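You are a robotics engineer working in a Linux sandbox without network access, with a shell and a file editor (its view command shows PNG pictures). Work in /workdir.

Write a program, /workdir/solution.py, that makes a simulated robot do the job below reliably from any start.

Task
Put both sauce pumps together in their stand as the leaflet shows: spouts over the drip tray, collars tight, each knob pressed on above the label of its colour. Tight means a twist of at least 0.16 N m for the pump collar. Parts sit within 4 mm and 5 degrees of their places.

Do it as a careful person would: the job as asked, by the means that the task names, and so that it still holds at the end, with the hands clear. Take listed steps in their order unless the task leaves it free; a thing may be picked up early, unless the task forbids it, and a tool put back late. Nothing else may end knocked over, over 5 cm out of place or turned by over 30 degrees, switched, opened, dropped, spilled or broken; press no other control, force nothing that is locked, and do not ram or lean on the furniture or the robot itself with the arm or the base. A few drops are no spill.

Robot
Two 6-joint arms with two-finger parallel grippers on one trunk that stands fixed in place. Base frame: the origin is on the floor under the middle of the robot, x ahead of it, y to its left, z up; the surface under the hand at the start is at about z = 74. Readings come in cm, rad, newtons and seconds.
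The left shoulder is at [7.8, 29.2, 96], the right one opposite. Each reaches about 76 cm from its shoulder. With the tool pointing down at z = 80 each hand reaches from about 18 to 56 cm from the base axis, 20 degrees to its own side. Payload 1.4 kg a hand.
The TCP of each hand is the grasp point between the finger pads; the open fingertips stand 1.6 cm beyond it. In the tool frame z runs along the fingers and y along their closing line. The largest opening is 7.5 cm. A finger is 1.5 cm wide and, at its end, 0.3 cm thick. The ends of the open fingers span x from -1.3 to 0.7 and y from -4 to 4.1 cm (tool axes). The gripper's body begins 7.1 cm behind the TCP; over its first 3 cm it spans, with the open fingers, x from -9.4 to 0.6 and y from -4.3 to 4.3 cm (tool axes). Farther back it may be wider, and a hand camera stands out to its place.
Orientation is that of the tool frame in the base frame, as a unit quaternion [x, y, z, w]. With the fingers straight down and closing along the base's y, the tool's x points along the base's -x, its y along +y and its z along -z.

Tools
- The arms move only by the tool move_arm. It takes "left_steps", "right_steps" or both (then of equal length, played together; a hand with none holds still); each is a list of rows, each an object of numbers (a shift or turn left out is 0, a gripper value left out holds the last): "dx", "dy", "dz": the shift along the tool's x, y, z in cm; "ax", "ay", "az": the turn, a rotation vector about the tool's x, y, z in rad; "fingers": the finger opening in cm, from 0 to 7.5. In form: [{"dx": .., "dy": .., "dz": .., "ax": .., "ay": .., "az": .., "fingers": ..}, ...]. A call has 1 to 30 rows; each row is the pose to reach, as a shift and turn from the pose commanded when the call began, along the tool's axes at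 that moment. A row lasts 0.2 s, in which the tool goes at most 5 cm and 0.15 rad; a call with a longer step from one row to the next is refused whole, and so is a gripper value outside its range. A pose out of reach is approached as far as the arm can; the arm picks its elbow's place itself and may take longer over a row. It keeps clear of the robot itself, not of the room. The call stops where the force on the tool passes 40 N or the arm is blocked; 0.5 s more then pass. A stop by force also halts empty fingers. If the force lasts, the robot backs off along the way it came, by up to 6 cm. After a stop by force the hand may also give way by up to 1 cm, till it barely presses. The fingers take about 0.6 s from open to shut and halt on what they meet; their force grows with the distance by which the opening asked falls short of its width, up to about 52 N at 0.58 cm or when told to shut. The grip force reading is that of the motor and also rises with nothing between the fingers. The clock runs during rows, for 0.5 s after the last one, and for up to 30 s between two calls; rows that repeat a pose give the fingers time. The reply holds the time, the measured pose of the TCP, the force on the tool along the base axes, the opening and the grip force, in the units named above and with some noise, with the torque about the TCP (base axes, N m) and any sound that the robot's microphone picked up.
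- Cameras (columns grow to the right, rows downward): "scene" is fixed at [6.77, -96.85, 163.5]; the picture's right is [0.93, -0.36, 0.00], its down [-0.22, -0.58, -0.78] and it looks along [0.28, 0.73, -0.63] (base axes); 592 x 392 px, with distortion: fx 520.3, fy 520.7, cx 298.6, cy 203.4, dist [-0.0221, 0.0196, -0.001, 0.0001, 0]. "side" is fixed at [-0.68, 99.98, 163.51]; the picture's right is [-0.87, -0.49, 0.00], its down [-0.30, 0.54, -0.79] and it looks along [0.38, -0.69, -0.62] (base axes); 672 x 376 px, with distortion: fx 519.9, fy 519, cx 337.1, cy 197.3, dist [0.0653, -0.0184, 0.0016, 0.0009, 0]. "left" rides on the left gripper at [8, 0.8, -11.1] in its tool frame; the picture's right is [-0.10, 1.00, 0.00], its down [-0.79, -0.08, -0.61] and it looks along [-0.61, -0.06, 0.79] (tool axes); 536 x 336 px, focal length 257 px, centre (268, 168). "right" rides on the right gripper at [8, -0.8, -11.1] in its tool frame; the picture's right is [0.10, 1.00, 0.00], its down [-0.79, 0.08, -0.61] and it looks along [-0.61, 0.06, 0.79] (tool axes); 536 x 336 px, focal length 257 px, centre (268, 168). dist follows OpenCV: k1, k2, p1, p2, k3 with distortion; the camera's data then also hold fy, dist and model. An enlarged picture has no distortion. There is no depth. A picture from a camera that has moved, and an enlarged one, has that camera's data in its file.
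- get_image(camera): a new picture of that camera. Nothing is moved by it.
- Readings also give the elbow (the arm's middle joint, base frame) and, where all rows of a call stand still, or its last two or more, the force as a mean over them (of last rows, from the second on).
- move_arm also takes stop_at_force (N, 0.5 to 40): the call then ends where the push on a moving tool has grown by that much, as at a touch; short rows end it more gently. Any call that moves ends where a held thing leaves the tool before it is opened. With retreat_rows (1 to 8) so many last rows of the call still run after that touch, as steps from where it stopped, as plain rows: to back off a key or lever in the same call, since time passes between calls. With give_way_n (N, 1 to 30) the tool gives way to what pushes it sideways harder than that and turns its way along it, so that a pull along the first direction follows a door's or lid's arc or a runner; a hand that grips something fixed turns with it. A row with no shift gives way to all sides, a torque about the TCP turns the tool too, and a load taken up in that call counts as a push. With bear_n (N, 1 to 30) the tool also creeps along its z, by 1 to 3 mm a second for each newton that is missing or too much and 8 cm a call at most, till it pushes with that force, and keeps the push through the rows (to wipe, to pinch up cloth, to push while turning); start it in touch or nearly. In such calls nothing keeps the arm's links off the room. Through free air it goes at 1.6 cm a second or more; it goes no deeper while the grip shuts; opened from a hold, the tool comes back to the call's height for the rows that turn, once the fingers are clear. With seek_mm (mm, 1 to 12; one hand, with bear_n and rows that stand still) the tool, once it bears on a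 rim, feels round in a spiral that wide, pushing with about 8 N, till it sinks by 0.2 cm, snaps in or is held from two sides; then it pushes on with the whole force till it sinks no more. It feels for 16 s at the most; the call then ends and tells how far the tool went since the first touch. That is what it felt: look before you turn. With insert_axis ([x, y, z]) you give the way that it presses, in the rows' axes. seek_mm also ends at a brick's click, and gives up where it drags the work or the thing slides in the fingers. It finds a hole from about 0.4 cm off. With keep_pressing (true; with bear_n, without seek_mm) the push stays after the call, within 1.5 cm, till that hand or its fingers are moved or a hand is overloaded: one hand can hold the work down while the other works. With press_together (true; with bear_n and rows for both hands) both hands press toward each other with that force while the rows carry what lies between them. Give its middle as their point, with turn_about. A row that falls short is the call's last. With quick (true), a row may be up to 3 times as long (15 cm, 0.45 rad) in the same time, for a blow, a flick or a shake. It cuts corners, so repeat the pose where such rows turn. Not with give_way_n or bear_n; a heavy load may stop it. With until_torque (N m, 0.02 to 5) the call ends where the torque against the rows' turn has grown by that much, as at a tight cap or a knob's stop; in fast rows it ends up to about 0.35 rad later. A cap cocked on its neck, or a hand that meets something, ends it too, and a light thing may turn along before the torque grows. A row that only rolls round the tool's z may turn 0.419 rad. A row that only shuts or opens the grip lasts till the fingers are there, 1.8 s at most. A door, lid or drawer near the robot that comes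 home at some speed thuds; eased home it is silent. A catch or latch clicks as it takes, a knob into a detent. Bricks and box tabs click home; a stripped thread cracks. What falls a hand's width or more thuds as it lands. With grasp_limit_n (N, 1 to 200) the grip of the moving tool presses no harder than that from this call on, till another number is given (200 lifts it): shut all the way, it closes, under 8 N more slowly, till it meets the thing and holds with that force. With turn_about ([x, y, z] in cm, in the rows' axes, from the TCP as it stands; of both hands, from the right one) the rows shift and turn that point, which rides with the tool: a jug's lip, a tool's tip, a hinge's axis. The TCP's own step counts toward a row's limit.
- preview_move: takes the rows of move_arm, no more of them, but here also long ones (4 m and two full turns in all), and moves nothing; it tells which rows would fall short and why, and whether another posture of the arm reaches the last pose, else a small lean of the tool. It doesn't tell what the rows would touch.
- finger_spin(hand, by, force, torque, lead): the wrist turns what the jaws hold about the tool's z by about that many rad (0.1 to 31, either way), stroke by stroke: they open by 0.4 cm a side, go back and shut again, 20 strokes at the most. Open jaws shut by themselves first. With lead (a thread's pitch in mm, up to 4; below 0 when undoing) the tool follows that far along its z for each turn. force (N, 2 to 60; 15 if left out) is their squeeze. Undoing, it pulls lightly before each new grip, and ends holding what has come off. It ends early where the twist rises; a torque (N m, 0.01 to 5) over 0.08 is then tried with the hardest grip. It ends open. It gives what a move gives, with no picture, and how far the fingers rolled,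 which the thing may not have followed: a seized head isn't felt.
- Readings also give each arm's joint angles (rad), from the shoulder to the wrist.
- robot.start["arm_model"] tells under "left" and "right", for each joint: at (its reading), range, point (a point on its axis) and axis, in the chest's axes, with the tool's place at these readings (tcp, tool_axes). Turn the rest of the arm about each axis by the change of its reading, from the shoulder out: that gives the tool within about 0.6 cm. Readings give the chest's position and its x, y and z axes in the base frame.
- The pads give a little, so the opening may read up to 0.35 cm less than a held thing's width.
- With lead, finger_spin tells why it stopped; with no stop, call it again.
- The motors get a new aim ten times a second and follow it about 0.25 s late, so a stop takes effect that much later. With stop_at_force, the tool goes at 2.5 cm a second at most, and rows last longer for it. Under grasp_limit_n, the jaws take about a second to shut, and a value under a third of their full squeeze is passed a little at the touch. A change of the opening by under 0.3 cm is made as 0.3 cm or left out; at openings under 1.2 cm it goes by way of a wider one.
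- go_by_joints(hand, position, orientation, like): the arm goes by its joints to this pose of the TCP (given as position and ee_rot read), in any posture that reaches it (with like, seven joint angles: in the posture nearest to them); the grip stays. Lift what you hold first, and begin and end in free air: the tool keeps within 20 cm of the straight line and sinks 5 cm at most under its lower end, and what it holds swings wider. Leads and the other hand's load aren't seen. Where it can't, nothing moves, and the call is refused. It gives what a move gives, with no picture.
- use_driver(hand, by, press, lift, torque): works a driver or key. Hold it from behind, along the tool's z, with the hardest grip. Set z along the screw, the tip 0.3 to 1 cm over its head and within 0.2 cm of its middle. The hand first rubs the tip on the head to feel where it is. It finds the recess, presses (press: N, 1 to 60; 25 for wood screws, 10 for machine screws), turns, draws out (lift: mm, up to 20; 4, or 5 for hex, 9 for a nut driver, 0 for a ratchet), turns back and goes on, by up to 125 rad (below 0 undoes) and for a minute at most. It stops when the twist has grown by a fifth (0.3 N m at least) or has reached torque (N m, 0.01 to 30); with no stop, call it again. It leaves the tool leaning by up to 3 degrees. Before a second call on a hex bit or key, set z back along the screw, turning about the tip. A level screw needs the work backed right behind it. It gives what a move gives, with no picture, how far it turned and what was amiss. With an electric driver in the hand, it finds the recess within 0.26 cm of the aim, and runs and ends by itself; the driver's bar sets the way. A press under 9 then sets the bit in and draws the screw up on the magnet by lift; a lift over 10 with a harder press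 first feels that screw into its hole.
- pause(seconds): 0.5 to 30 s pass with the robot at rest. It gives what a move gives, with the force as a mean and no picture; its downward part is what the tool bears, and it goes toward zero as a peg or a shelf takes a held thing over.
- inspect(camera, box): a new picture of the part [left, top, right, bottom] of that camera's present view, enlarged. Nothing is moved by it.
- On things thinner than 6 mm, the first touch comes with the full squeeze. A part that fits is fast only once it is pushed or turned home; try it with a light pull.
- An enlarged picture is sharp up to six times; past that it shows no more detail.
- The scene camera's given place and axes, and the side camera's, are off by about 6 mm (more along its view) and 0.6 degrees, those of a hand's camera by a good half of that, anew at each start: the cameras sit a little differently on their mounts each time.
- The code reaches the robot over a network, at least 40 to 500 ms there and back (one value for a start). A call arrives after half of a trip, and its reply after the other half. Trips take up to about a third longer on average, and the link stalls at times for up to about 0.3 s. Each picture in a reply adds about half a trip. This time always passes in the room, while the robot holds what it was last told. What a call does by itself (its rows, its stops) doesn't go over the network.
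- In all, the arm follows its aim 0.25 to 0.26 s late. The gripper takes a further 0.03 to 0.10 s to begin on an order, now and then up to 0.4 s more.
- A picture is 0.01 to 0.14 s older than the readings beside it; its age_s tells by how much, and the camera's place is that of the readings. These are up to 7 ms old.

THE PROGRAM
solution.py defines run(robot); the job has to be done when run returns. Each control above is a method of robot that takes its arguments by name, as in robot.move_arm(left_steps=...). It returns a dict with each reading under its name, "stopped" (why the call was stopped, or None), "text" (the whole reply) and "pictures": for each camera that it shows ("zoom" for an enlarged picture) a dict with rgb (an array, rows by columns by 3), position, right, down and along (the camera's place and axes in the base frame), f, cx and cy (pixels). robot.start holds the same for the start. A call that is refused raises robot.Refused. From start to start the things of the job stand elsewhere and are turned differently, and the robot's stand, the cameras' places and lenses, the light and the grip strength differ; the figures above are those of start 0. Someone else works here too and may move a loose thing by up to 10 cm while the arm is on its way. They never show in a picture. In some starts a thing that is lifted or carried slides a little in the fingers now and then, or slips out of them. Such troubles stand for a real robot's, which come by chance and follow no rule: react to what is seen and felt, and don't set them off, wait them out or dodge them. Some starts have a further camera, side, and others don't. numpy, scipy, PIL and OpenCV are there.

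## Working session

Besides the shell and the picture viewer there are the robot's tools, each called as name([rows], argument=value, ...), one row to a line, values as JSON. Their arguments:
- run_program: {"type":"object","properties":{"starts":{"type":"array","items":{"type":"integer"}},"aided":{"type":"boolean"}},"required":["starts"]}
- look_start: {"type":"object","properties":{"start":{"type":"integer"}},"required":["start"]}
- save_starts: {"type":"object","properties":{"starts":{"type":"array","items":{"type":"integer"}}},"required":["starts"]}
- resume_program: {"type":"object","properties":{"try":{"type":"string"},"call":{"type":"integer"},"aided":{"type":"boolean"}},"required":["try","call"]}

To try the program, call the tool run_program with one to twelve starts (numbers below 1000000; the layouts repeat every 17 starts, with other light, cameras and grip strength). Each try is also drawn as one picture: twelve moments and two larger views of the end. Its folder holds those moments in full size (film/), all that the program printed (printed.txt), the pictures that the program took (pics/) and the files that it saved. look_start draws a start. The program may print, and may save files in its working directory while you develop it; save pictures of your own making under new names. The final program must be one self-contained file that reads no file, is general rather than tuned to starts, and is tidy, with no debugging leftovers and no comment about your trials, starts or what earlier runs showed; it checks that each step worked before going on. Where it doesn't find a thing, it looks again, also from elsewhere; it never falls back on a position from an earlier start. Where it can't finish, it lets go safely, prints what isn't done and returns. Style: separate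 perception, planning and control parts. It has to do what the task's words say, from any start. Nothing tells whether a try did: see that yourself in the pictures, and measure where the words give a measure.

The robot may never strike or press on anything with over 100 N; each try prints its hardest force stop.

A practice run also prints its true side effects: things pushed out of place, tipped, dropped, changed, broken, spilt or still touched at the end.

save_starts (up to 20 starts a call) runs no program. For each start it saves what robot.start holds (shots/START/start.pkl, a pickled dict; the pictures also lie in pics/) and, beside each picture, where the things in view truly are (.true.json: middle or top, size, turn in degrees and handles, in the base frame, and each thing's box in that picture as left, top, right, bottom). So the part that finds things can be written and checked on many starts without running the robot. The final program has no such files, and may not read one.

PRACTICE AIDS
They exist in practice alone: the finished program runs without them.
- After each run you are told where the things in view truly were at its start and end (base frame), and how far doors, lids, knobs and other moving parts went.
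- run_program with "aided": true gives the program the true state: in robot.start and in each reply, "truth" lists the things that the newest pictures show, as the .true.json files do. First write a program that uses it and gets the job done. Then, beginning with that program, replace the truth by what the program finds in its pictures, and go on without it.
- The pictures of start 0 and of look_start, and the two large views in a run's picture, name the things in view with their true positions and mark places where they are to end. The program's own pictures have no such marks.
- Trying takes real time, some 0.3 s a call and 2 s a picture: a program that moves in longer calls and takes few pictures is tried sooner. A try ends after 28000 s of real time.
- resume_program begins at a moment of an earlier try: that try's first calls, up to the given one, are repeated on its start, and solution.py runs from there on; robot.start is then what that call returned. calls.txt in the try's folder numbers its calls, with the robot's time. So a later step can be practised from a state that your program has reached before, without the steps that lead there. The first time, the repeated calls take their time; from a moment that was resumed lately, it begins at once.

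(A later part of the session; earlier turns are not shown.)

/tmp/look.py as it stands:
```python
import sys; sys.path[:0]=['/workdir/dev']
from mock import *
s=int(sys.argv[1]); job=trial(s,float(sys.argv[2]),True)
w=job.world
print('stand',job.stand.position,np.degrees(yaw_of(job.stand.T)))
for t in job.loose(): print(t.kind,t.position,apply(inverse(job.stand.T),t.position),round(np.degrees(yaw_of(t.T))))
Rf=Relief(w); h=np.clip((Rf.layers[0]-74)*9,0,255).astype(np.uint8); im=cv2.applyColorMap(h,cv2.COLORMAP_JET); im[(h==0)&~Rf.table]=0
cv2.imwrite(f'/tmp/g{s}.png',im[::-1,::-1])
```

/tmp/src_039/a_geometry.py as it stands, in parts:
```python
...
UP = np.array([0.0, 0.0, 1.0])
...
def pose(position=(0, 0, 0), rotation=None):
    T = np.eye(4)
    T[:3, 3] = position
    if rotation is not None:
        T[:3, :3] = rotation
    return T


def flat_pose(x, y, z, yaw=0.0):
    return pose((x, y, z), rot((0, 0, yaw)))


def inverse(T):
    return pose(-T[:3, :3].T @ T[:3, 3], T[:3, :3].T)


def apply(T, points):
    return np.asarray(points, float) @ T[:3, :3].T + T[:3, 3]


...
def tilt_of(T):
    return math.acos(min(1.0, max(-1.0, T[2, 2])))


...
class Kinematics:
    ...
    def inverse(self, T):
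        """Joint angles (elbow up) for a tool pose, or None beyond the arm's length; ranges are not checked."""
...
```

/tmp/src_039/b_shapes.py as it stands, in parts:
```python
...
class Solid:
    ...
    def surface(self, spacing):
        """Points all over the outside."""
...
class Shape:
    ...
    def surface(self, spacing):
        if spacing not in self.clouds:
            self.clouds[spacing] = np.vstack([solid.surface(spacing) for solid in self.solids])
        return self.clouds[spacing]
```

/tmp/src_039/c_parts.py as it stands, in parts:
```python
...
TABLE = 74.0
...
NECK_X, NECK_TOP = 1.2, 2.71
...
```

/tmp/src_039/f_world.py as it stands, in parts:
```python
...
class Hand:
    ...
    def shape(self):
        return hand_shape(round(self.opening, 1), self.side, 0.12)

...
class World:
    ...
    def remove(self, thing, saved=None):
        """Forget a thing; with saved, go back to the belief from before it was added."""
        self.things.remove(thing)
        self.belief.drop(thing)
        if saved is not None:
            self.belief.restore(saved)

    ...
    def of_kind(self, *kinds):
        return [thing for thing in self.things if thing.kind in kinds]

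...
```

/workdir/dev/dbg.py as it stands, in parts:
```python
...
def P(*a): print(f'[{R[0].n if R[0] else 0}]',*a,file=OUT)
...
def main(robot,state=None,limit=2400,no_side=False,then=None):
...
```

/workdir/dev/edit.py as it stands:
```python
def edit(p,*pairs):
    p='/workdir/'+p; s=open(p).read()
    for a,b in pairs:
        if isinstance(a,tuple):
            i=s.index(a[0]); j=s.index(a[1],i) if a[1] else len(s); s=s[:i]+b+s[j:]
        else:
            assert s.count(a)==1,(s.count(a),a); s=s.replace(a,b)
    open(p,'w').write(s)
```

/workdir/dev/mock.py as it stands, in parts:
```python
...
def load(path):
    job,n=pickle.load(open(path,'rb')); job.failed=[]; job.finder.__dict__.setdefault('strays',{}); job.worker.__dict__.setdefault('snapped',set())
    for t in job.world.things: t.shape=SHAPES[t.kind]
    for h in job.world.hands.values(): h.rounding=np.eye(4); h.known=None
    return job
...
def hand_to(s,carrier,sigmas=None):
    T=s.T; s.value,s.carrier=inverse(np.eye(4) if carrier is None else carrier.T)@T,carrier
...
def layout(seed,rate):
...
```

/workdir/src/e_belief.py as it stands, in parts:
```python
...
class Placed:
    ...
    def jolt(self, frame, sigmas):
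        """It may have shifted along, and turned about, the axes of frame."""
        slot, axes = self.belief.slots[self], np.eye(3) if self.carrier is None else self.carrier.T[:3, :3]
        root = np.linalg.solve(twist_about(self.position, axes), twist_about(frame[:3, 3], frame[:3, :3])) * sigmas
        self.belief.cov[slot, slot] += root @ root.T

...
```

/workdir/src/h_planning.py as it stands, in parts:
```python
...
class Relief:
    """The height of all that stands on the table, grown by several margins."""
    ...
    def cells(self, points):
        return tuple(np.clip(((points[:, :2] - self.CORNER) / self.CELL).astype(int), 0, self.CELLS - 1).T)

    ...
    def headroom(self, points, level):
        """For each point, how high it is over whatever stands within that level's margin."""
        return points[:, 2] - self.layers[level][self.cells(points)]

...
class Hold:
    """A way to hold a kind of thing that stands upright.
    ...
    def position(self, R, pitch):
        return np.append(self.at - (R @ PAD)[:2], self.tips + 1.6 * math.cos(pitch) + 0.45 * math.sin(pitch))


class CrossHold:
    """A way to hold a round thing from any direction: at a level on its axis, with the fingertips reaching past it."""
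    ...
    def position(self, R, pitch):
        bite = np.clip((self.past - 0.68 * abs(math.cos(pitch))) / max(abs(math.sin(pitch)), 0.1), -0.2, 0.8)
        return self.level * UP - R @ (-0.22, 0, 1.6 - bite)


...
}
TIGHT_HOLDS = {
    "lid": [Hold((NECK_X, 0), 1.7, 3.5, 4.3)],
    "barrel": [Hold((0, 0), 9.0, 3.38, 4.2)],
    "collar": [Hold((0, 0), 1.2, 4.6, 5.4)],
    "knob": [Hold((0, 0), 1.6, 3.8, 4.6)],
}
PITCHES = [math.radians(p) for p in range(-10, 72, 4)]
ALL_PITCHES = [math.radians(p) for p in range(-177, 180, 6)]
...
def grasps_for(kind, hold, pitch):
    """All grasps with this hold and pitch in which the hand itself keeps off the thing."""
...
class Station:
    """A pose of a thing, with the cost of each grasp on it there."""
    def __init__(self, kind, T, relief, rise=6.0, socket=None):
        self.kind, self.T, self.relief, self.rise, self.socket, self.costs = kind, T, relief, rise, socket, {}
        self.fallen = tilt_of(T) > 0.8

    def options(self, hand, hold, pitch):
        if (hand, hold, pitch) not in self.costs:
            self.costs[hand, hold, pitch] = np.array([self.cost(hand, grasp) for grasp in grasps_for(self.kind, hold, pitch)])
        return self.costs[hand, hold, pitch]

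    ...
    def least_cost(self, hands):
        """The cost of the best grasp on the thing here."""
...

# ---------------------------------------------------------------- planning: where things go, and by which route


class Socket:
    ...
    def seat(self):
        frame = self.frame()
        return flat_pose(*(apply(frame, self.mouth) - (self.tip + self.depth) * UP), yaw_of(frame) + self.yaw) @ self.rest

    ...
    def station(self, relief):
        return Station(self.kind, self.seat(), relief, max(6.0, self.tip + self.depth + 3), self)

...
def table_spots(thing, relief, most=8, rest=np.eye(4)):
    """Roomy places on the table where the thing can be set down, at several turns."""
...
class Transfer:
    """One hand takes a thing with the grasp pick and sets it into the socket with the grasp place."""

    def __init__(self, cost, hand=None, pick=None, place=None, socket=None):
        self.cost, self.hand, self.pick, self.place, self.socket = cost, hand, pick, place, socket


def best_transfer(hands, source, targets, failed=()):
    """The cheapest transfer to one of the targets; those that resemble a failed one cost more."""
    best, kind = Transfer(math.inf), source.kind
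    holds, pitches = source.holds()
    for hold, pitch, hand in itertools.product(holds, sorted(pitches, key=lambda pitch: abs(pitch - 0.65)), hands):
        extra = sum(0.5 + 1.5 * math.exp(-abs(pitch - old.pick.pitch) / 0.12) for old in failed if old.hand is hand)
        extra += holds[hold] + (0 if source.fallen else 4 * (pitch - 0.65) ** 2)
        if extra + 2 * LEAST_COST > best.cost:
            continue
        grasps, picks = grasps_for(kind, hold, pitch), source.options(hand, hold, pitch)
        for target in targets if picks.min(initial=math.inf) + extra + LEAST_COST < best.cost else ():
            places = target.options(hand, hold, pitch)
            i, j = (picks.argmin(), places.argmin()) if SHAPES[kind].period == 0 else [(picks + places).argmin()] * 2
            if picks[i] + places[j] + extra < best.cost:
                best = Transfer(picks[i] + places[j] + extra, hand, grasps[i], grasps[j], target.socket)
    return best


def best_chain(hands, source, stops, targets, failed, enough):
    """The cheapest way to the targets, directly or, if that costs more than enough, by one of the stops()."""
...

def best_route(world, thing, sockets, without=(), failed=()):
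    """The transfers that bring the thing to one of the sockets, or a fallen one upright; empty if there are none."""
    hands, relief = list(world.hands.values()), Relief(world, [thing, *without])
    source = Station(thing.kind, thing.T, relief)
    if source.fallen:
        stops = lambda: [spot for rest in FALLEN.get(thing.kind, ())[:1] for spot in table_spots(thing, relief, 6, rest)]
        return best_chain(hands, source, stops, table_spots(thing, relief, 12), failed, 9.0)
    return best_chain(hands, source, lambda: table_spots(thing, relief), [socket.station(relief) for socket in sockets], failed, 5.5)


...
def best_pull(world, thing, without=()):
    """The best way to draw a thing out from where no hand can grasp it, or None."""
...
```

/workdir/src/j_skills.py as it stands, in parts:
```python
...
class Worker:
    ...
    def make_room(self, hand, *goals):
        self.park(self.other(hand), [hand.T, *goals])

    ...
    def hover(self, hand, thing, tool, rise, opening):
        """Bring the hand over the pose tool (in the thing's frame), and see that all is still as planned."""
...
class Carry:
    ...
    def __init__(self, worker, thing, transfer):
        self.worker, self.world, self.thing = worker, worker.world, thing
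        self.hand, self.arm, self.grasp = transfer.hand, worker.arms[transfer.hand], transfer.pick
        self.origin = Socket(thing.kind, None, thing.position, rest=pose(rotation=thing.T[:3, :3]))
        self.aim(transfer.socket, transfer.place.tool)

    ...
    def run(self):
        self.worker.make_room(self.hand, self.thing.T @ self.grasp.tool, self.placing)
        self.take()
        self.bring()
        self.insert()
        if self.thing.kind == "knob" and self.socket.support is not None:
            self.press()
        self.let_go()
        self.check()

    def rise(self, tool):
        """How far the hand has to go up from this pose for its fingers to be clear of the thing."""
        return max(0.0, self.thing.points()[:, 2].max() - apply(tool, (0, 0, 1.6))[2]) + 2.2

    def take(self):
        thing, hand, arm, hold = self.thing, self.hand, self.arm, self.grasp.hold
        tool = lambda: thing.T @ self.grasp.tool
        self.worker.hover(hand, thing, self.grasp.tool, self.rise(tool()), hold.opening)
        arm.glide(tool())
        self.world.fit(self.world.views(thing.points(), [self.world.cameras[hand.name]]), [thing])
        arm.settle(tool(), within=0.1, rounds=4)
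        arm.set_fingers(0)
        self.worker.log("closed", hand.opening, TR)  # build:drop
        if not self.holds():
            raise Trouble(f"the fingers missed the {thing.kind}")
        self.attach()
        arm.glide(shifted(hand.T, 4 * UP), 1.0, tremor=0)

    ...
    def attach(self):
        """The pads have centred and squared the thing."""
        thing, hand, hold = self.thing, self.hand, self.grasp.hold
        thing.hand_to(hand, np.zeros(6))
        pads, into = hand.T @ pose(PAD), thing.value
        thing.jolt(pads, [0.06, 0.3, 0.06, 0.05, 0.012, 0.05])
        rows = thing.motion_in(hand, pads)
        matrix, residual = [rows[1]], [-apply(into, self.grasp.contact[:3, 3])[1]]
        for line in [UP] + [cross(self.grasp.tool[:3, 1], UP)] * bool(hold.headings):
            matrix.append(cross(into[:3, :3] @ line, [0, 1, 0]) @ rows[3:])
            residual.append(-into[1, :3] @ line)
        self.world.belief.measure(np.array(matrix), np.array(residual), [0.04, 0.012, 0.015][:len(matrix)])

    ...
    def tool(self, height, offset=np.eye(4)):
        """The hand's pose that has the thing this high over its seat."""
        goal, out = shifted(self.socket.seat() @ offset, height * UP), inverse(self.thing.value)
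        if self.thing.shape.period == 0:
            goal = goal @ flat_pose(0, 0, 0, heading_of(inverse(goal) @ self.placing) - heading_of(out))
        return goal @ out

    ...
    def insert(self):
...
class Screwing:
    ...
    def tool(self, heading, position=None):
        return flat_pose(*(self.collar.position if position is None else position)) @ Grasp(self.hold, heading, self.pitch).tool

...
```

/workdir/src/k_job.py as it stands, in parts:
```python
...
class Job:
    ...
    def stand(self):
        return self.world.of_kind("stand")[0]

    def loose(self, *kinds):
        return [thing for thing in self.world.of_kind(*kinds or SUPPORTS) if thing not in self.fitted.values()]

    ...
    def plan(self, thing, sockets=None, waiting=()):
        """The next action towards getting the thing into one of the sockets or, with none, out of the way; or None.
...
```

```bash
cd /workdir && cat > /tmp/c1.py <<'EOF'
import sys; sys.path[:0]=['/workdir/dev']
from mock import *
out=pickle.load(open('/tmp/cover.pkl','rb')); ims=[]
for kind,how,seed,k,xy,rel,r,yaw,T in out:
    if how=='X' and (kind=='barrel' or kind=='collar' and k%2==0 and len(ims)<6):
        job,_=layout(seed,-1); w=job.world; t=w.of_kind(kind)[0]
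        for o in job.loose():
            if o is not t and o.kind!='plunger': w.things.remove(o)
        t.value=T
        Rf=Relief(w); h=np.clip((Rf.layers[0]-74)*9,0,255).astype(np.uint8); im=cv2.applyColorMap(h,cv2.COLORMAP_JET); im[(h==0)&~Rf.table]=0
        c=Rf.cells(T[None,:3,3]); cv2.circle(im,(int(c[1][0]),int(c[0][0])),14,(255,255,255),1)
        ims.append(im[::-1,::-1]); 
        # what limits
        free=Relief(w,w.things); free.layers=[l*0 for l in free.layers]
        print(kind,xy,'empty table cost',Station(kind,T,free).least_cost(w.hands.values()),'rise3',Station(kind,T,free,3).least_cost(w.hands.values()),'norack',Station(kind,T,Relief(w,w.things)).least_cost(w.hands.values()))
while len(ims)%2: ims.append(ims[0]*0)
cv2.imwrite('/tmp/m.png',np.vstack([np.hstack(ims[i:i+2]) for i in range(0,len(ims),2)]))
EOF
timeout 300 python3 /tmp/c1.py; timeout 200 python3 /tmp/look.py 206 0.1 | cut -c1-200 | tail -32
```

```text
barrel [70.5 36.4] empty table cost 1.1456005849135569 rise3 1.1456005849135569 norack inf
barrel [82.3 33.1] empty table cost inf rise3 inf norack inf
barrel [79.4 20.4] empty table cost inf rise3 6.093783756372655 norack inf
barrel [ 79.7 -49.1] empty table cost inf rise3 inf norack inf
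collar [82.3 33.1] empty table cost inf rise3 inf norack inf
collar [79.4 20.4] empty table cost inf rise3 inf norack inf
MOVE tray [ 43. -16.  74.] -7 cost 2.7 right p 34 h -7 0 to [53. -9. 74.]
MOVE jar [ 63. -26.  74.] 104 cost 4.1 right p 50 h 14 90 to [ 62. -14.  74.]
MOVE jar [62. 11. 74.] 22 cost 5.1 left p 58 h -68 -90 to [62. -4. 74.]
206 FAIL no way was found to bring a lid to its place stand [62. -9.] moves 3 t40  | 
stand [61.7 -8.9 74. ] -0.05320462689036721
lid [ 79.4 -42.1  74. ] [ 17.7 -33.2  -0.1] -21
lid [74.3 24.7 74. ] [12.5 33.5  0. ] 21
knob [ 37.9 -41.9  74. ] [-23.9 -33.1  -0. ] -73
knob [39.5 -0.7 74. ] [-22.2   8.2   0. ] 124
collar [ 42.3 -31.2  74. ] [-19.4 -22.4  -0. ] 176
collar [ 35.9 -26.9  74. ] [-25.9 -18.   -0. ] 155
barrel [38.3  6.9 74. ] [-23.5  15.7   0. ] 1
barrel [38.8 24.  74. ] [-22.9  32.8   0.1] -73
plunger [45.8 21.  74.4] [-16.   29.8   0.4] 0
plunger [45.8  9.9 74.4] [-16.   18.8   0.4] 0
```

View /tmp/m.png

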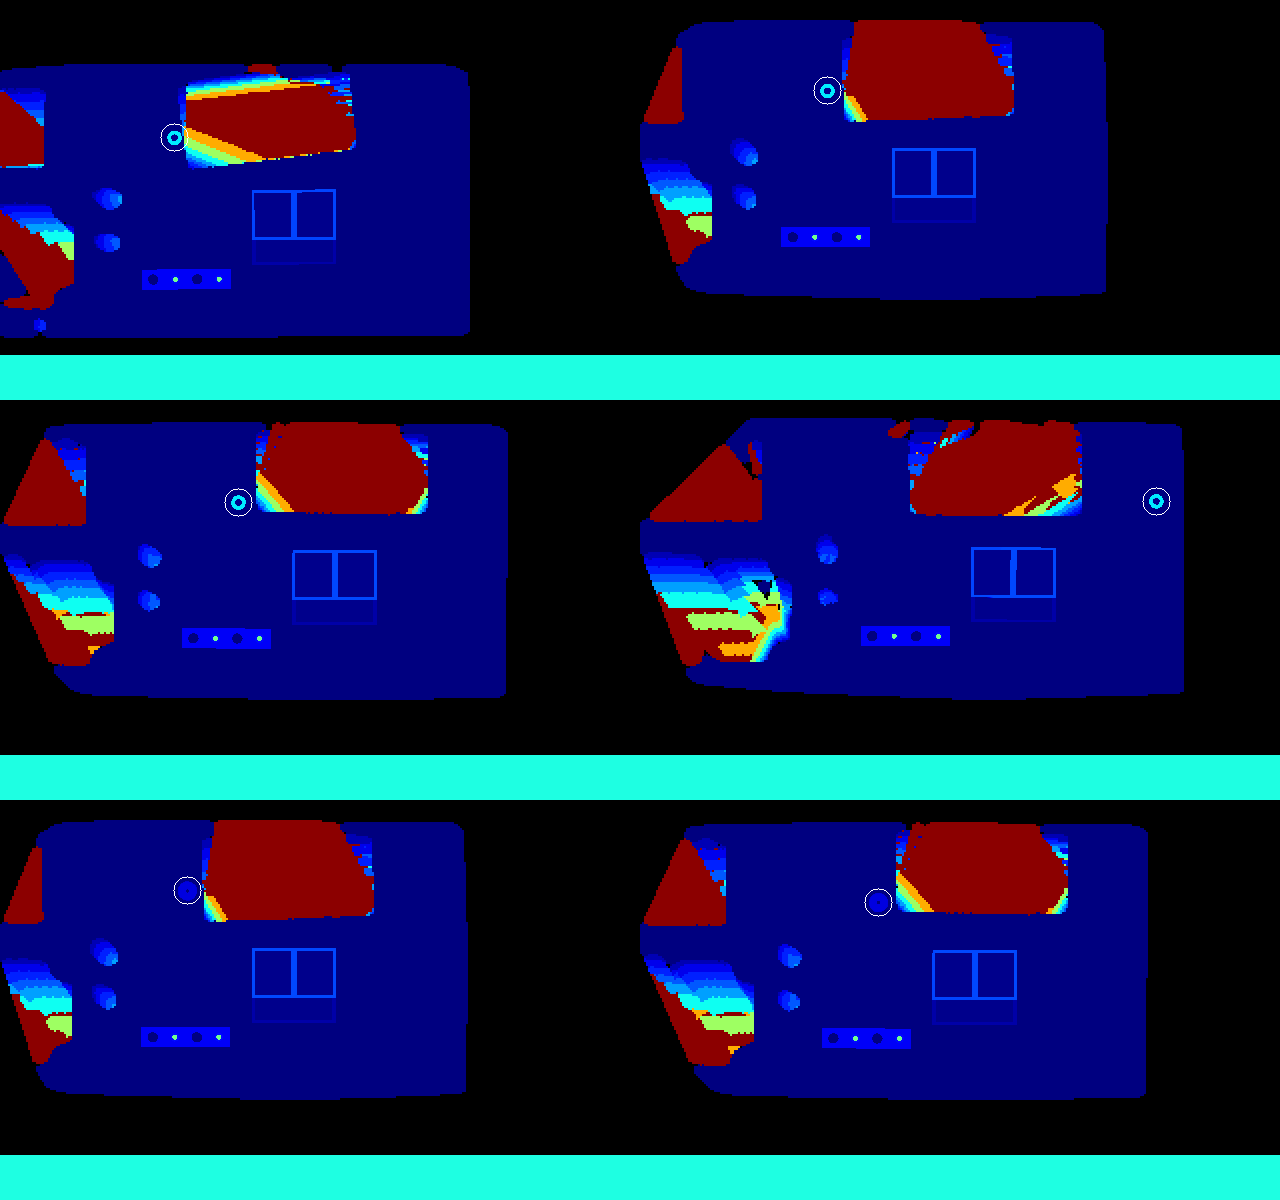

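```bash
cd /workdir && cat > /tmp/c2.py <<'EOF'
import sys; sys.path[:0]=['/workdir/dev']
from mock import *
def one(a):
    kind,seed,r=a; job,_=layout(seed,-1); w=job.world; t=w.of_kind(kind)[0]; s=''
    for o in job.loose():
        if o is not t and o.kind!='plunger': w.things.remove(o)
    for yaw in range(0,360,60) if kind=='lid' else [0]:
        y=job.stand.position[1]-33; x=7.8+math.sqrt(r*r-(y+29.2)**2)
        t.value=flat_pose(x,y,TABLE,math.radians(yaw))@pose((-NECK_X*(kind=='lid'),0,0))
        c=Station(kind,t.T,Relief(w,[t])).least_cost(w.hands.values())
        s+='g' if math.isfinite(c) else 'p' if best_pull(w,t) else 'X'
    return s
if __name__=='__main__':
    import multiprocessing as mp
    rs=np.arange(67,77.1,1)
    with mp.Pool(2) as pool:
        for kind in sys.argv[1:]:
            for seed in(2,9,15):
                print(kind,seed,' '.join(f'{r:.0f}:{s}' for r,s in zip(rs,pool.map(one,[(kind,seed,r) for r in rs],1))),flush=True)
EOF
time timeout 500 python3 /tmp/c2.py lid barrel collar knob; sed -n 1,131p src/c_parts.py | grep -n "lid\|def fingertips\|def hand_shape" -A3 | cut -c1-190 | head -70
```

```text
lid 2 67:gggggg 68:gggggg 69:gggggg 70:pppppp 71:pppppp 72:Xppppp 73:Xppppp 74:Xppppp 75:XXXXXX 76:XXXXXX 77:XXXXXX
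lid 9 67:gggggg 68:gggggg 69:gggggp 70:pppppp 71:pppppp 72:Xppppp 73:Xppppp 74:XXXXXX 75:XXXXXX 76:XXXXXX 77:XXXXXX
25:    solids = [Solid(rect(-12.32, x, -y, y), 0, STAND_FLOOR, lines=""),
26:              Solid(rect(-12.32, -x, -y, y), STAND_FLOOR, rim, hole=rect(-11.88, -x, -9.75, 9.75), lines="")]
27-    for side in (1, -1):
28-        near, far = side * (BAY_Y - 4), side * (BAY_Y + 4)
29-        marks += polyline(*[(-x - 0.02, *p) for p in ((near, low), (far, low), (far, high), (near, high), (near, low))])
--
32:        solids.append(Solid(rect(-x, x, *sorted((0, side * y))), STAND_FLOOR, top, hole=bay, lines="T"))
33:    return Shape(solids, marks)
34-
35-
36:def lid_shape():
37-    spout = [(-3.4, 0, 1.09), (-3.4, 0, 4.1), (-4.2, 0, 4.78), (-7.9, 0, 5.05), (-8.77, 0, 4.1), (-8.89, 0, 3.31)]
38:    return Shape([Solid(centred(11.38, 9.38), 0.73, 1.09, hole=disc(1.35, NECK_X), lines="bt"),
39:                  Solid(centred(10.2, 8.2), 0, 0.73, hole=centred(9.6, 7.6), lines=""),
40:                  Solid(disc(1.77, NECK_X), 1.09, NECK_TOP, hole=disc(1.35, NECK_X), lines="btsT")]
41-                 + [rod(a, b, 0.49, "" if k % 2 else "s") for k, (a, b) in enumerate(zip(spout, spout[1:]))])
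42-
43-
--
45:    ribs = [Solid(rect(-2.38, 2.38, 2.5 * k - 0.19, 2.5 * k + 0.19), 0.2, 1.48, lines="t") for k in range(-3, 4)]
46:    return Shape([Solid(centred(5.24, 18.92, 0.6), 0.2, 1.78, hole=centred(4.76, 18.44, 0.35), lines="btsT"),
47:                  Solid(centred(4.9, 18.6, 0.6), 0, 0.2, lines="")] + ribs, period=math.pi)
48-
49-
50-def rack_shape():
51:    cells = [Solid(rect(-2.39, 2.39, y - 2.75, y + 2.75), 0, 3.39, hole=disc(1.41 if k % 2 else 1.07, 0, y), lines="T")
52-             for k, y in enumerate(RACK_HOLES)]
53:    return Shape(cells, Solid(centred(4.78, 22), 0, 3.39).creases())
54-
55-
56-SHAPES = {
--
60:    "lid": lid_shape(),
61:    "jar": Shape([Solid(centred(10.48, 8.52, 0.55), 0.2, 7.98, centred(11, 9, 0.76), centred(10.44, 8.44, 0.55), "btsT"),
62:                  Solid(centred(10.2, 8.2, 0.55), 0, 0.3, lines="")], period=math.pi),
63:    "barrel": Shape([Solid(disc(1.0), 0, 0.4, disc(1.3), lines=""),
64:                     Solid(disc(1.3), 0.4, 8.78, hole=disc(0.97), lines="bs"),
65:                     Solid(disc(1.69), 8.78, 9.94, hole=disc(0.97), lines="bsT"),
66:                     Solid(disc(1.69), 9.94, 10.13, disc(1.61), disc(1.19), "tT")], period=0),
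67:    "plunger": Shape([Solid(disc(0.94), 0, 3.41),
68:                      Solid(disc(0.51), 3.41, 13.28, lines="ts"),
69:                      Solid(disc(0.51), 13.28, 13.4, disc(0.38), lines="")], period=0),
70:    "collar": Shape([Solid(disc(2.3), 0.05, 2.33, hole=disc(1.85), lines="bs"),
71:                     Solid(disc(2.3), 2.33, 2.77, disc(2.1), disc(0.58), "btT")], period=0),
72:    "knob": Shape([Solid(disc(1.11), 0, 1.6, lines="bs"),
73:                   Solid(disc(1.9), 1.6, 2.61),
74:                   Solid(disc(1.9), 2.61, 3.01, disc(1.5), lines="ts")], period=0),
75-}
76-
77-
--
94:def finger_solids(opening, grown=0.0):
95:    solids = []
96-    for side in (1, -1):
97-        across = lambda inner, outer: sorted((side * (opening / 2 + inner - grown), side * (opening / 2 + outer + grown)))
98-        tip, knee, root = rect(-0.9, 0.45, *across(0, 0.21)), rect(-3.07, 0.6, *across(0, 0.63)), rect(-6, 0.6, *across(0.25, 2.3))
--
101:        solids += [Solid(knee, -1.43, 1.6 + grown, tip, lines=""), Solid(root, -5.3, -1.43, knee, lines=""),
102:                   Solid(rect(-9.4, 0.6 + grown, *across(0.25, 2.4)), -7.2, -5.3, root, lines="")]
103:    return solids
104-
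105-
106-@functools.lru_cache(maxsize=None)
107:def fingertips():
108:    return Shape(finger_solids(0.0)[::3])
109-
110-
111-def finger_edges(opening):
--
121:PALM = Solid(rect(-9.4, 0.7, -4.8, 4.8), -10.5, -7.0, lines="")
real	8m20.011s
user	0m0.471s
sys	0m0.096s
```

```bash
cd /workdir && sed -n 88,177p src/a_geometry.py; sed -n 1,60p src/f_world.py
```

```text
class Kinematics:
    """Forward and inverse kinematics of one arm, from the robot's own arm model."""

    MOVING = [0, 1, 3, 4, 5, 6]

    def __init__(self, model, chest_position, chest_axes):
        chest = pose(chest_position, np.array(chest_axes, float).T)
        pick = lambda key: np.array(model[key], float)[self.MOVING]
        self.at, self.range = pick("at"), pick("range")
        self.points = apply(chest, pick("point"))
        self.axes = unit(pick("axis") @ chest[:3, :3].T)
        u, _, vt = np.linalg.svd(np.array(model["tool_axes"], float).T)
        self.tool = chest @ pose(model["tcp"], u @ vt)
        self.base = self.points[0]
        p, a = self.points, self.axes
        along = np.linalg.lstsq(np.stack([a[4], -a[5]], 1), p[5] - p[4], rcond=None)[0]
        self.wrist = p[4] + along[0] * a[4]
        self.wrist_in_tool = apply(inverse(self.tool), self.wrist)
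        radial = cross(a[1], UP)
        self.heading = math.atan2(radial[1], radial[0])
        plane = lambda v: complex(v @ radial, v[2])
        self.shoulder = plane(p[1] - p[0])
        self.upper, self.fore = plane(p[2] - p[1]), plane(p[3] - p[2])
        self.stub, self.swing = plane(self.wrist - p[3]), plane(a[4])
        self.stretched = self.at[2] - np.angle(self.upper / self.fore)

    def frames(self, q):
        """How each link has moved from the model's posture."""
        T, out = np.eye(4), []
        for point, axis, angle in zip(self.points, self.axes, np.asarray(q) - self.at):
            R = rot(axis * angle)
            T = T @ pose(point - R @ point, R)
            out.append(T)
        return out

    def forward(self, q):
        return self.frames(q)[-1] @ self.tool

    def joints_in_space(self, q):
        frames = self.frames(q)
        points = np.array([apply(F, p) for F, p in zip(frames, self.points)])
        axes = np.array([F[:3, :3] @ a for F, a in zip(frames, self.axes)])
        return points, axes, frames[-1] @ self.tool

    def jacobian(self, q):
        points, axes, T = self.joints_in_space(q)
        return np.vstack([cross(axes, T[:3, 3] - points).T, axes.T])

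    def load(self, q):
        """The torque (N m) that the arm's own weight roughly puts on each joint."""
        p, axes, T = self.joints_in_space(q)
        centres = np.array([(p[1] + 3 * p[2]) / 4, (p[2] + 2 * p[3]) / 3, p[4], apply(T, (-4.4, 0, -11))])
        weights = np.array([10.0, 9.0, 4.0, 9.0]) * (np.arange(6)[:, None] <= np.array([1, 2, 3, 5]))
        lever = weights @ centres - weights.sum(1)[:, None] * p
        return (lever[:, 0] * axes[:, 1] - lever[:, 1] * axes[:, 0]) / 100

    def inverse(self, T):
        """Joint angles (elbow up) for a tool pose, or None beyond the arm's length; ranges are not checked."""
        a = self.axes
        wrist = apply(T, self.wrist_in_tool) - self.base
        heading = math.atan2(wrist[1], wrist[0])
        R = rot((0, 0, self.heading - heading)) @ T[:3, :3] @ self.tool[:3, :3].T
        radial = cross(a[1], UP)
        roll_axis = R @ a[5]
        side = np.sign(cross(a[1], a[5]) @ a[4])
        swing = unit(cross(a[1], roll_axis)) * side
        lean = np.angle(complex(swing @ radial, swing[2]) / self.swing)
        goal = complex(math.hypot(wrist[0], wrist[1]), wrist[2]) - self.shoulder - self.stub * np.exp(1j * lean)
        l1, l2, d = abs(self.upper), abs(self.fore), abs(goal)
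        if not abs(l1 - l2) < d < l1 + l2:
            return None
        upper = np.angle(goal) + math.acos((l1 * l1 + d * d - l2 * l2) / (2 * l1 * d))
        fore = np.angle(goal - l1 * np.exp(1j * upper))
        turns = -np.array([upper - np.angle(self.upper), fore - np.angle(self.fore), lean])
        R = rot(-a[1] * turns[2]) @ R
        about = lambda axis, u, v: math.atan2(cross(u, v) @ axis, u @ v - (u @ axis) * (v @ axis))
        q5 = about(a[4], a[5], R @ a[5])
        q6 = about(a[5], a[4], rot(-a[4] * q5) @ R @ a[4])
        change = [(heading - self.heading) * np.sign(a[0, 2]), turns[0], turns[1] - turns[0],
                  turns[2] - turns[1], q5, q6]
        middle = self.range.mean(1)
        return middle + wrap(self.at + change - middle)

    def margin(self, q):
        """The smallest distance of a joint from the end of its range."""
        if q is None:
            return -1.0
        return float(np.minimum(q - self.range[:, 0], self.range[:, 1] - q).min())
from c_parts import *  # build:drop
from e_belief import *  # build:drop

# ---------------------------------------------------------------- perception: the world

HANDS = {"left": 1, "right": -1}
OPEN = 7.5


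class Hand:
    """Where a hand truly is, from its readings and the arm's hidden errors.

    The errors are: the place of the base, and for each joint an offset, a sag under load, a gain and some play.
    """

    PLAY = np.array([0.001, 0.0013, 0.0013, 0.001, 0.001, 0.001])
    SIGMAS = np.concatenate([[0.9, 0.6, 0.2, 0.006, 0.01, 0.005], [0.008, 0.008, 0.008, 0.04, 0.035, 0.055],
                             [0, 0.0007, 0.0007, 0.01, 0.01, 0.01], [0.003] * 6, PLAY])

    def __init__(self, belief, name, start):
        self.belief, self.name, self.side = belief, name, HANDS[name]
        self.kinematics = Kinematics(start["arm_model"][name], start["chest position"], start["chest axes"])
        self.value, self.q, self.opening = np.zeros(30), None, OPEN
        belief.add(self, self.SIGMAS)
        self.read(start)

    def read(self, reply):
        q = np.array(reply[self.name + "_joint angles"], float)[Kinematics.MOVING]
        if self.q is not None:
            kept = np.concatenate([np.ones(24), np.exp(-np.abs(q - self.q) / 0.03)])
            self.value = self.value * kept
            self.belief.redefine(self, self.belief.spread_over(self, np.diag(kept)), self.SIGMAS * np.sqrt(1.00001 - kept ** 2))
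        self.q, self.opening, self.known = q, float(reply[self.name + "_opening"]), None
        self.nominal = self.kinematics.forward(q)
        self.rounding = pose(self.nominal[:3, :3].T @ (reply[self.name + "_position"] - self.nominal[:3, 3]))
        self.terms = self.error_terms(q)

    def error_terms(self, q):
        return np.array([np.ones(6), self.kinematics.load(q), q - self.kinematics.at, np.ones(6)])

    def base(self):
        at = pose(self.kinematics.base)
        return nudged(at, self.value[:6]) @ inverse(at)

    def true_joints(self, q, terms):
        return q + (self.value[6:].reshape(4, 6) * terms).sum(0)

    def pose_at(self, q):
        return self.base() @ self.kinematics.forward(self.true_joints(q, self.error_terms(q)))

    def joints_for(self, T):
        """The readings at which the hand truly has this pose; None if it is too far."""
        true = self.kinematics.inverse(inverse(self.base()) @ T)
        return None if true is None else 2 * true - self.true_joints(true, self.error_terms(true))

    def rough_joints(self, T):
        """As joints_for, but quicker, for planning."""
        true = self.kinematics.inverse(inverse(self.base()) @ T)
        return None if true is None else true - self.value[6:12]
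```

```bash
cd /workdir && cat > /tmp/e4.py <<'EOF'
import sys; sys.path.insert(0,'/workdir/dev')
from edit import edit
edit('src/h_planning.py',
('''    "lid": [Hold((NECK_X, 0), 1.7, 3.5, 4.3)],''','''    "lid": [Hold((NECK_X, 0), 1.7, 3.5, 4.3), Hold((-3.4, 0), 2.2, 0.98, 3.0), Hold((-6.6, 0), 4.1, 0.98, 3.0, (0, math.pi))],'''))
EOF
python3 /tmp/e4.py; cat > /tmp/c3.py <<'EOF'
import sys; sys.path[:0]=['/workdir/dev']
from mock import *
job,_=layout(9,-1); w=job.world; t=w.of_kind('lid')[0]
for o in job.loose():
    if o is not t and o.kind!='plunger': w.things.remove(o)
rel=Relief(w,[t]); y=job.stand.position[1]-33
for h in TIGHT_HOLDS['lid']:
    print(h.at,[(round(np.degrees(p)),len(grasps_for('lid',h,p))) for p in PITCHES[::3]])
for r in (70,72,73,74,75,76):
    s=''
    for yaw in range(-120,121,15):
        x=7.8+math.sqrt(r*r-(y+29.2)**2)
        t.value=flat_pose(x,y,TABLE,math.radians(yaw)+math.atan2(y+29.2,x-7.8))@pose((-NECK_X,0,0))
        st=Station('lid',t.T,rel); c=[min(st.options(w.hands['right'],h,p).min(initial=math.inf) for p in PITCHES[8:]) for h in TIGHT_HOLDS['lid']]
        s+=' '+''.join(n if math.isfinite(a) else '.' for n,a in zip('nvh',c))
    print(r,s,flush=True)
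EOF
time timeout 200 python3 /tmp/c3.py
```

```text
(1.2, 0) [(-10, 34), (2, 36), (14, 36), (26, 36), (38, 36), (50, 32), (62, 25)]
(-3.4, 0) [(-10, 12), (2, 10), (14, 10), (26, 12), (38, 12), (50, 8), (62, 10)]
(-6.6, 0) [(-10, 2), (2, 2), (14, 2), (26, 2), (38, 2), (50, 2), (62, 2)]
70  n.. n.. n.. n.. n.. ... .vh nvh nvh nvh .vh ..h n.. n.. n.. n.. n..
72  ... ... ... ... ... ... ..h .vh .vh .vh ..h ... ... ... ... ... ...
73  ... ... ... ... ... ... ..h .vh .vh .vh ..h ... ... ... ... ... ...
74  ... ... ... ... ... ... ..h ..h .vh .vh ..h ... ... ... ... ... ...
75  ... ... ... ... ... ... ..h ..h ..h ..h ..h ... ... ... ... ... ...
76  ... ... ... ... ... ... ... ..h ..h ..h ..h ... ... ... ... ... ...
real	0m8.794s
user	0m8.624s
sys	0m0.083s
```

```bash
cd /workdir && python3 - <<'EOF'
import sys; sys.path.insert(0,'/workdir/dev')
from edit import edit
edit('src/h_planning.py',(''' Hold((-3.4, 0), 2.2, 0.98, 3.0),''',''))
EOF
ls runs/043_start127/*.pkl | head -3; sed -n 97,125p dev/dbg.py | cut -c1-250
cat > solution.py <<'EOF'
import sys; sys.path.insert(0,'/workdir/dev')
from dbg import *
import glob,h_planning
def then(job):
    old=Station.holds
    for k,t in enumerate(job.loose('lid')):
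        Station.holds=lambda s:({TIGHT_HOLDS['lid'][1]:1.5},[p for p in PITCHES if p>(.95,.7)[k]])
        a=job.plan(t); Station.holds=old
        P('ACTION',a)
        if a: a()
def run(robot):
    main(robot,state=glob.glob('/workdir/runs/043_start127/state_*explored.pkl')[0],then=then,limit=500)
EOF
```

```text
runs/043_start127/poor_0124_1.pkl
runs/043_start127/poor_0128_2.pkl
runs/043_start127/poor_0430_3.pkl
def load(robot,path):
    job,n=pickle.load(open(path,'rb')); job.failed=[]; job.finder.__dict__.setdefault('strays',{}); job.finder.__dict__.setdefault('merits',{}); job.worker.__dict__.setdefault('snapped',set()); job.world.robot=Counted(robot,n) if robot else None
    for t in job.world.things+list(job.finder.strays): t.shape=SHAPES[t.kind]
    return job
def main(robot,state=None,limit=2400,no_side=False,then=None):
    watchdog(limit)
    if state: job=load(robot,state)
    else:
        if no_side: robot.start['pictures'].pop('side',None)
        job=Job(Counted(robot))
    try:
        (then(job) if then else job.steps() if state else job.do()); print('DONE',R[0].n,round(time.time()-T0),round(time.process_time()))
    except Trouble as e:
        P(traceback.format_exc()); job.give_up(e)
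    except SystemExit as e: print('EXIT',e,R[0].n)
```

```bash
cd /workdir && ls runs/043_start127/state*explored*; du -sh runs; df -h /workdir | tail -1
```

```text
runs/043_start127/state_0039_explored.pkl
13G	runs
/dev/vda        252G   16G   66G  19% /
```

resume_program(try="043_start127", call=39, aided=true)

```text
start 127: the program ran to its end; ended at 128 s after 37 calls; force stops 0; side effects: none; picture: runs/044_start127/film.png
truly, at the start (base frame, cm): sauce jar middle [55.2, 19.0, 78.0], turned 162.0 degrees; pump lid middle [55.9, 33.8, 76.8], turned -85.0 degrees; pump barrel middle [40.6, 48.2, 79.0], turned 7.0 degrees; pump plunger middle [40.5, 31.2, 81.1], turned -90.0 degrees; sauce jar middle [60.1, -16.7, 78.0], turned 40.0 degrees; pump lid middle [55.3, -31.3, 76.8], turned -87.0 degrees; pump barrel middle [31.1, 21.8, 79.0], turned 127.0 degrees; pump plunger middle [40.5, 20.2, 81.1], turned -90.0 degrees; drip tray middle [35.0, -12.3, 74.9], turned -91.0 degrees; pump collar middle [47.1, -14.0, 75.4], turned 54.0 degrees; red pump knob middle [40.5, -35.2, 75.5], turned 90.0 degrees; pump collar middle [33.4, -36.2, 75.4], turned 9.0 degrees; yellow pump knob middle [43.1, -21.9, 75.5], turned 91.0 degrees; pizza box right lid wing middle [35.9, 69.7, 74.1], turned to 0.0 degrees (shut 90.0, open 0.0); pizza box lid flap middle [46.5, 58.9, 74.1], turned to 0.0 degrees (shut 90.0, open 0.0); herb dip pot middle [49.5, 47.5, 75.1], turned -80.0 degrees
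truly, at the end (base frame, cm): sauce jar middle [55.2, 19.0, 78.0], turned 162.0 degrees; pump lid middle [58.0, 35.0, 76.8], turned -78.0 degrees; pump barrel middle [40.6, 48.2, 79.0], turned 7.0 degrees; pump plunger middle [40.5, 31.2, 81.1], turned -90.0 degrees; sauce jar middle [60.1, -16.7, 78.0], turned 40.0 degrees; pump lid middle [33.5, 7.7, 76.8], turned -9.0 degrees; pump barrel middle [31.1, 21.8, 79.0], turned 127.0 degrees; pump plunger middle [40.5, 20.2, 81.1], turned -90.0 degrees; drip tray middle [35.0, -12.3, 74.9], turned -91.0 degrees; pump collar middle [47.1, -14.0, 75.4], turned 54.0 degrees; red pump knob middle [40.5, -35.2, 75.5], turned 90.0 degrees; pump collar middle [33.4, -36.2, 75.4], turned 9.0 degrees; yellow pump knob middle [43.1, -21.9, 75.5], turned 91.0 degrees; chilli dip pot middle [60.5, 47.5, 75.1], turned -105.0 degrees; herb dip pot middle [49.5, 47.5, 75.1], turned -80.0 degrees; pizza box lid flap middle [46.5, 58.9, 74.1], turned to 0.0 degrees (shut 90.0, open 0.0)
truly, parts that move: pizza box right lid wing turns from 90 (shut) to 0 (open) degrees: 0 at the start, 0 to 0 on the way, 0 at the end; pizza box lid flap turns from 90 (shut) to 0 (open) degrees: 0 at the start, 0 to 0 on the way, 0 at the end
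DONE 76 49 14
```

```bash
cd /workdir && grep -E "MOVE|closed|in hand|released|truth|bear|down" runs/044_start127/log.txt | cut -c1-170
```

```text
[39] MOVE lid [ 57. -32.  74.] 3 tilt 0 cost 10.5 right p 58 h 3 80 to [34.  9. 74.] 80 t9
[43]      truth lid [0.16 0.03 0.  ] tilt 0 0
[50]    closed 0.87 [1.7, 1.3, 0.5]
[55]      truth lid [ 0.   -0.13 -0.02] tilt 2 2
[55]    in hand [-0.   -0.02  0.05] [-0.47 -0.01  0.48]
[57]    down [ 0.42 -0.16  0.16] 0.8
[58]    bear [-0.03  0.13 -0.  ]
[64]      truth lid [ 0.   -0.06 -0.01] tilt 0 0
[64]    released [-0.09  0.18  0.02] [-0.02 -0.09  0.24]
[69]      truth lid [-0.24  0.15 -0.01] tilt 0 0
```

```bash
cd /workdir; cat > /tmp/r1.py <<'EOF'
import sys; sys.path[:0]=['/workdir/dev']
from mock import *
ims=[]
for s in (109,113,117,114):
    p=glob.glob(f'/workdir/runs/042_start{s}/state_*failed.pkl')[0]; job=load(p); w=job.world
    t=[t for t in job.loose() if tilt_of(t.T)>.8][0]; ax=t.T[:3,2]
    print(s,p[-22:],t.kind,'foot',t.position,'axis deg',round(np.degrees(math.atan2(ax[1],ax[0]))),'stand',job.stand.position)
    Rf=Relief(w); h=np.clip((Rf.layers[0]-74)*18,0,255).astype(np.uint8); im=cv2.applyColorMap(h,cv2.COLORMAP_JET); im[(h==0)&~Rf.table]=0
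    ims.append(im[120:360,160:480][::-1,::-1]); free=Relief(w,[t])
    for level in(1.5,5,9):
        pivot=apply(t.T,level*UP); row=[]
        for a in(-60,-45,-30,-15,0,15,30,45,60):
            T=flat_pose(*pivot,math.radians(a))@pose(-pivot)@t.T
            ok=free.headroom(apply(T,t.shape.surface(.6)),0).min()>-.2
            row.append('%.1f'%Station(t.kind,T,free).least_cost(w.hands.values()) if ok else '#')
        print('  ',level,row,flush=True)
cv2.imwrite('/tmp/m.png',cv2.resize(np.vstack([np.hstack(ims[:2]),np.hstack(ims[2:])]),None,fx=1.5,fy=1.5,interpolation=cv2.INTER_NEAREST))
EOF
time timeout 300 python3 /tmp/r1.py
```

```text
109 /state_0328_failed.pkl barrel foot [63.9 13.7 75.2] axis deg 0 stand [60.9  1.7 74. ]
   1.5 ['#', '#', '#', '#', 'inf', '#', '#', '#', '#']
   5 ['inf', 'inf', 'inf', 'inf', 'inf', '#', '#', '#', '#']
   9 ['inf', 'inf', 'inf', 'inf', 'inf', '#', '#', '#', 'inf']
113 /state_0632_failed.pkl barrel foot [ 69.6 -25.1  75.3] axis deg 88 stand [61.4 -8.3 74. ]
   1.5 ['#', '#', 'inf', 'inf', 'inf', '#', '#', '#', '#']
   5 ['inf', 'inf', 'inf', 'inf', 'inf', '#', '#', '#', '#']
   9 ['#', '#', '#', 'inf', 'inf', 'inf', 'inf', '#', '#']
117 /state_0482_failed.pkl barrel foot [ 68.1 -18.7  75.3] axis deg 95 stand [61.4  6.8 74. ]
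   1.5 ['inf', 'inf', 'inf', 'inf', 'inf', 'inf', 'inf', '2.1', '1.4']
   5 ['3.0', '3.5', 'inf', 'inf', 'inf', 'inf', 'inf', '8.0', '1.8']
   9 ['1.7', '2.0', '2.7', 'inf', 'inf', 'inf', 'inf', 'inf', 'inf']
114 /state_0428_failed.pkl plunger foot [75.3 -2.1 75. ] axis deg -87 stand [61.3 -3.2 74. ]
   1.5 ['#', '#', 'inf', 'inf', 'inf', '#', '#', '#', '#']
   5 ['#', '#', '#', '#', 'inf', '#', '#', '#', '#']
   9 ['#', '#', '#', '#', 'inf', '#', '#', '#', '#']
real	0m2.479s
user	0m2.311s
sys	0m0.109s
```

View /tmp/m.png

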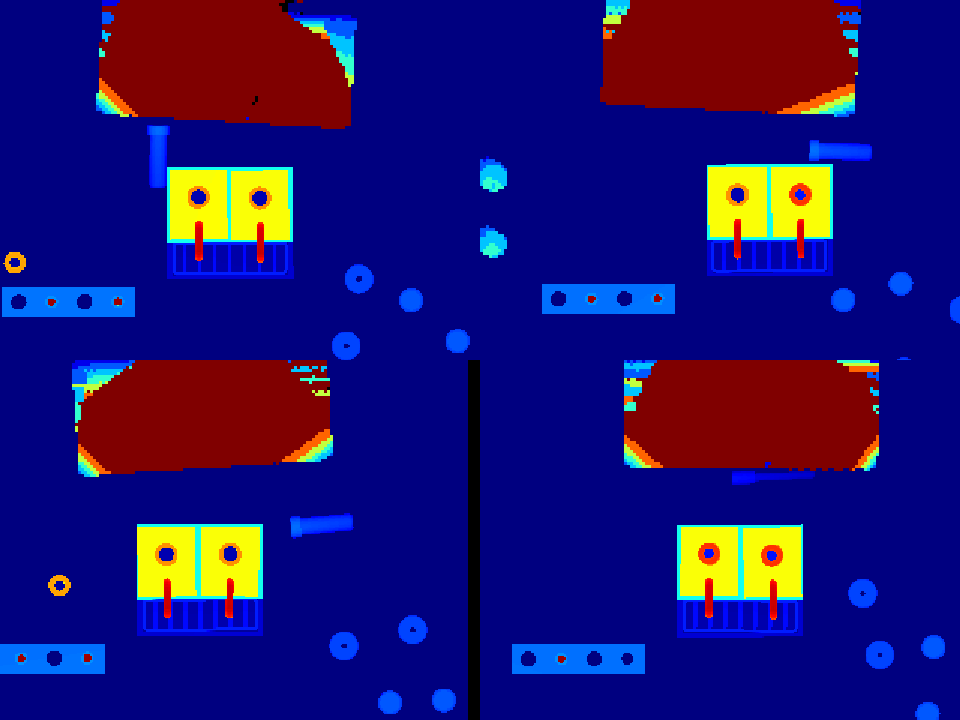

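```bash
cd /workdir && cp -r src /tmp/src_044 && cat > /tmp/e5.py <<'EOF'
import sys; sys.path.insert(0,'/workdir/dev')
from edit import edit
edit('src/h_planning.py',
('''TIGHT_HOLDS = {''','''ROD_HOLDS = {
    "barrel": [CrossHold(level, 0.8, 2.6, opening) for level in (1.6, 4.5, 7.2) for opening in (4.4, OPEN)],
    "plunger": [CrossHold(level, 0.45, 1.02, opening) for level in (5.5, 8.5, 11.8) for opening in (2.8, 6.0)],
}
TIGHT_HOLDS = {'''),
('''        self.fallen = tilt_of(T) > 0.8

''','''        self.fallen, self.swing = tilt_of(T) > 0.8, np.eye(4)

'''),
('''

# ---------------------------------------------------------------- planning: where things go''','''

class Swung(Station):
    """The pose into which a lying rod swings when the fingers shut on it with this hold, aslant by angle."""

    def __init__(self, thing, relief, hold, angle):
        pivot = apply(thing.T, hold.level * UP)
        super().__init__(thing.kind, flat_pose(*pivot, angle) @ pose(-pivot) @ thing.T, relief)
        self.hold, self.angle, self.swing = hold, angle, inverse(thing.T) @ self.T

    def holds(self):
        return {self.hold: 2 * abs(self.angle)}, ALL_PITCHES


# ---------------------------------------------------------------- planning: where things go'''),
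('''    """One hand takes a thing with the grasp pick and sets it into the socket with the grasp place."""

    def __init__(self, cost, hand=None, pick=None, place=None, socket=None):
        self.cost, self.hand, self.pick, self.place, self.socket = cost, hand, pick, place, socket
''','''    """One hand takes a thing with the grasp pick, which moves it by swing, and sets it into the socket with the grasp place."""

    def __init__(self, cost, hand=None, pick=None, swing=None, place=None, socket=None):
        self.cost, self.hand, self.pick, self.swing, self.place, self.socket = cost, hand, pick, swing, place, socket
'''),
('''hand, grasps[i], grasps[j], target.socket)''','''hand, grasps[i], source.swing, grasps[j], target.socket)'''),
('''def best_route(world''','''def best_rescue(hands, thing, relief, crowded, stops, failed):
    """The transfer, if any, that takes a lying rod somewhere along its length, even aslant, to one of the stops.

    The relief is without the rod, and crowded is with it.
    """
    points, best = thing.shape.surface(0.6), Transfer(math.inf)
    has_room = lambda station: relief.headroom(apply(station.T, points), 0).min() > -0.3
    for hold, way in itertools.product(ROD_HOLDS.get(thing.kind, ()), (1, -1)):
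        for source in itertools.takewhile(has_room, (Swung(thing, crowded, hold, way * a) for a in np.radians([3, 15, 27, 39, 50]))):
            best = min(best, best_transfer(hands, source, stops, failed), key=lambda transfer: transfer.cost)
    return [best] * math.isfinite(best.cost)


def best_route(world'''),
('''        stops = lambda: [spot for rest in FALLEN.get(thing.kind, ())[:1] for spot in table_spots(thing, relief, 6, rest)]
        return best_chain(hands, source, stops, table_spots(thing, relief, 12), failed, 9.0)
''','''        stops = [spot for rest in FALLEN.get(thing.kind, ())[:1] for spot in table_spots(thing, relief, 6, rest)]
        return (best_chain(hands, source, lambda: stops, table_spots(thing, relief, 12), failed, 9.0)
                or best_rescue(hands, thing, relief, Relief(world, without), stops, failed))
'''))
edit('src/j_skills.py',
('''        self.hand, self.arm, self.grasp = transfer.hand, worker.arms[transfer.hand], transfer.pick
''','''        self.hand, self.arm, self.grasp, self.swing = transfer.hand, worker.arms[transfer.hand], transfer.pick, transfer.swing
'''),
('''self.worker.make_room(self.hand, self.thing.T @ self.grasp.tool, self.placing)''','''self.worker.make_room(self.hand, self.thing.T @ self.swing @ self.grasp.tool, self.placing)'''),
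('''        tool = lambda: thing.T @ self.grasp.tool
        self.worker.hover(hand, thing, self.grasp.tool, self.rise(tool()), hold.opening)
''','''        tool = lambda: thing.T @ self.swing @ self.grasp.tool
        self.worker.hover(hand, thing, self.swing @ self.grasp.tool, self.rise(tool()), hold.opening)
'''),
('''        thing.hand_to(hand, np.zeros(6))
        pads, into''','''        thing.value = thing.value @ self.swing
        thing.jolt(thing.T, [0, 0, 1.5 * tilt_of(self.swing), 0, 0, 0])
        thing.hand_to(hand, np.zeros(6))
        pads, into'''))
EOF
python3 /tmp/e5.py; grep -n "def tilt_of" -A3 src/a_geometry.py; cat > /tmp/r2.py <<'EOF'
import sys; sys.path[:0]=['/workdir/dev']
from mock import *
for s in (109,113,117,114):
    p=glob.glob(f'/workdir/runs/042_start{s}/state_*failed.pkl')[0]; job=load(p); w=job.world; t0=time.time()
    t=[t for t in job.loose() if tilt_of(t.T)>.8][0]
    r=best_route(w,t,[])
    for tr in r:
        T=t.T@tr.swing@tr.pick.tool; S=tr.socket.seat()
        print(s,'cost %.1f'%tr.cost,tr.hand.name,'level',tr.pick.hold.level,tr.pick.hold.opening,'swing',np.degrees(tilt_of(tr.swing)).round(),'tool z',T[:3,2]*10,'tip',apply(T,(0,0,1.6)),'to',S[:3,3],S[:3,2])
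    print(s,len(r),'t',round(time.time()-t0,1),flush=True)
EOF
time timeout 400 python3 /tmp/r2.py
```

```text
69:def tilt_of(T):
70-    return math.acos(min(1.0, max(-1.0, T[2, 2])))
71-
72-
109 0 t 3.8
113 cost 10.9 right level 1.6 4.4 swing 27.0 tool z [ 4.6  5.8 -6.7] tip [ 69.9 -23.4  74.9] to [35.5 -5.  75.3] [0.7 0.7 0. ]
113 1 t 1.8
117 cost 5.3 right level 7.2 7.5 swing 27.0 tool z [ 3.8  6.3 -6.7] tip [ 67.6 -11.4  75.1] to [35.5 -2.  75.3] [0.7 0.7 0. ]
117 1 t 4.2
114 0 t 2.3
real	0m12.903s
user	0m12.409s
sys	0m0.178s
```

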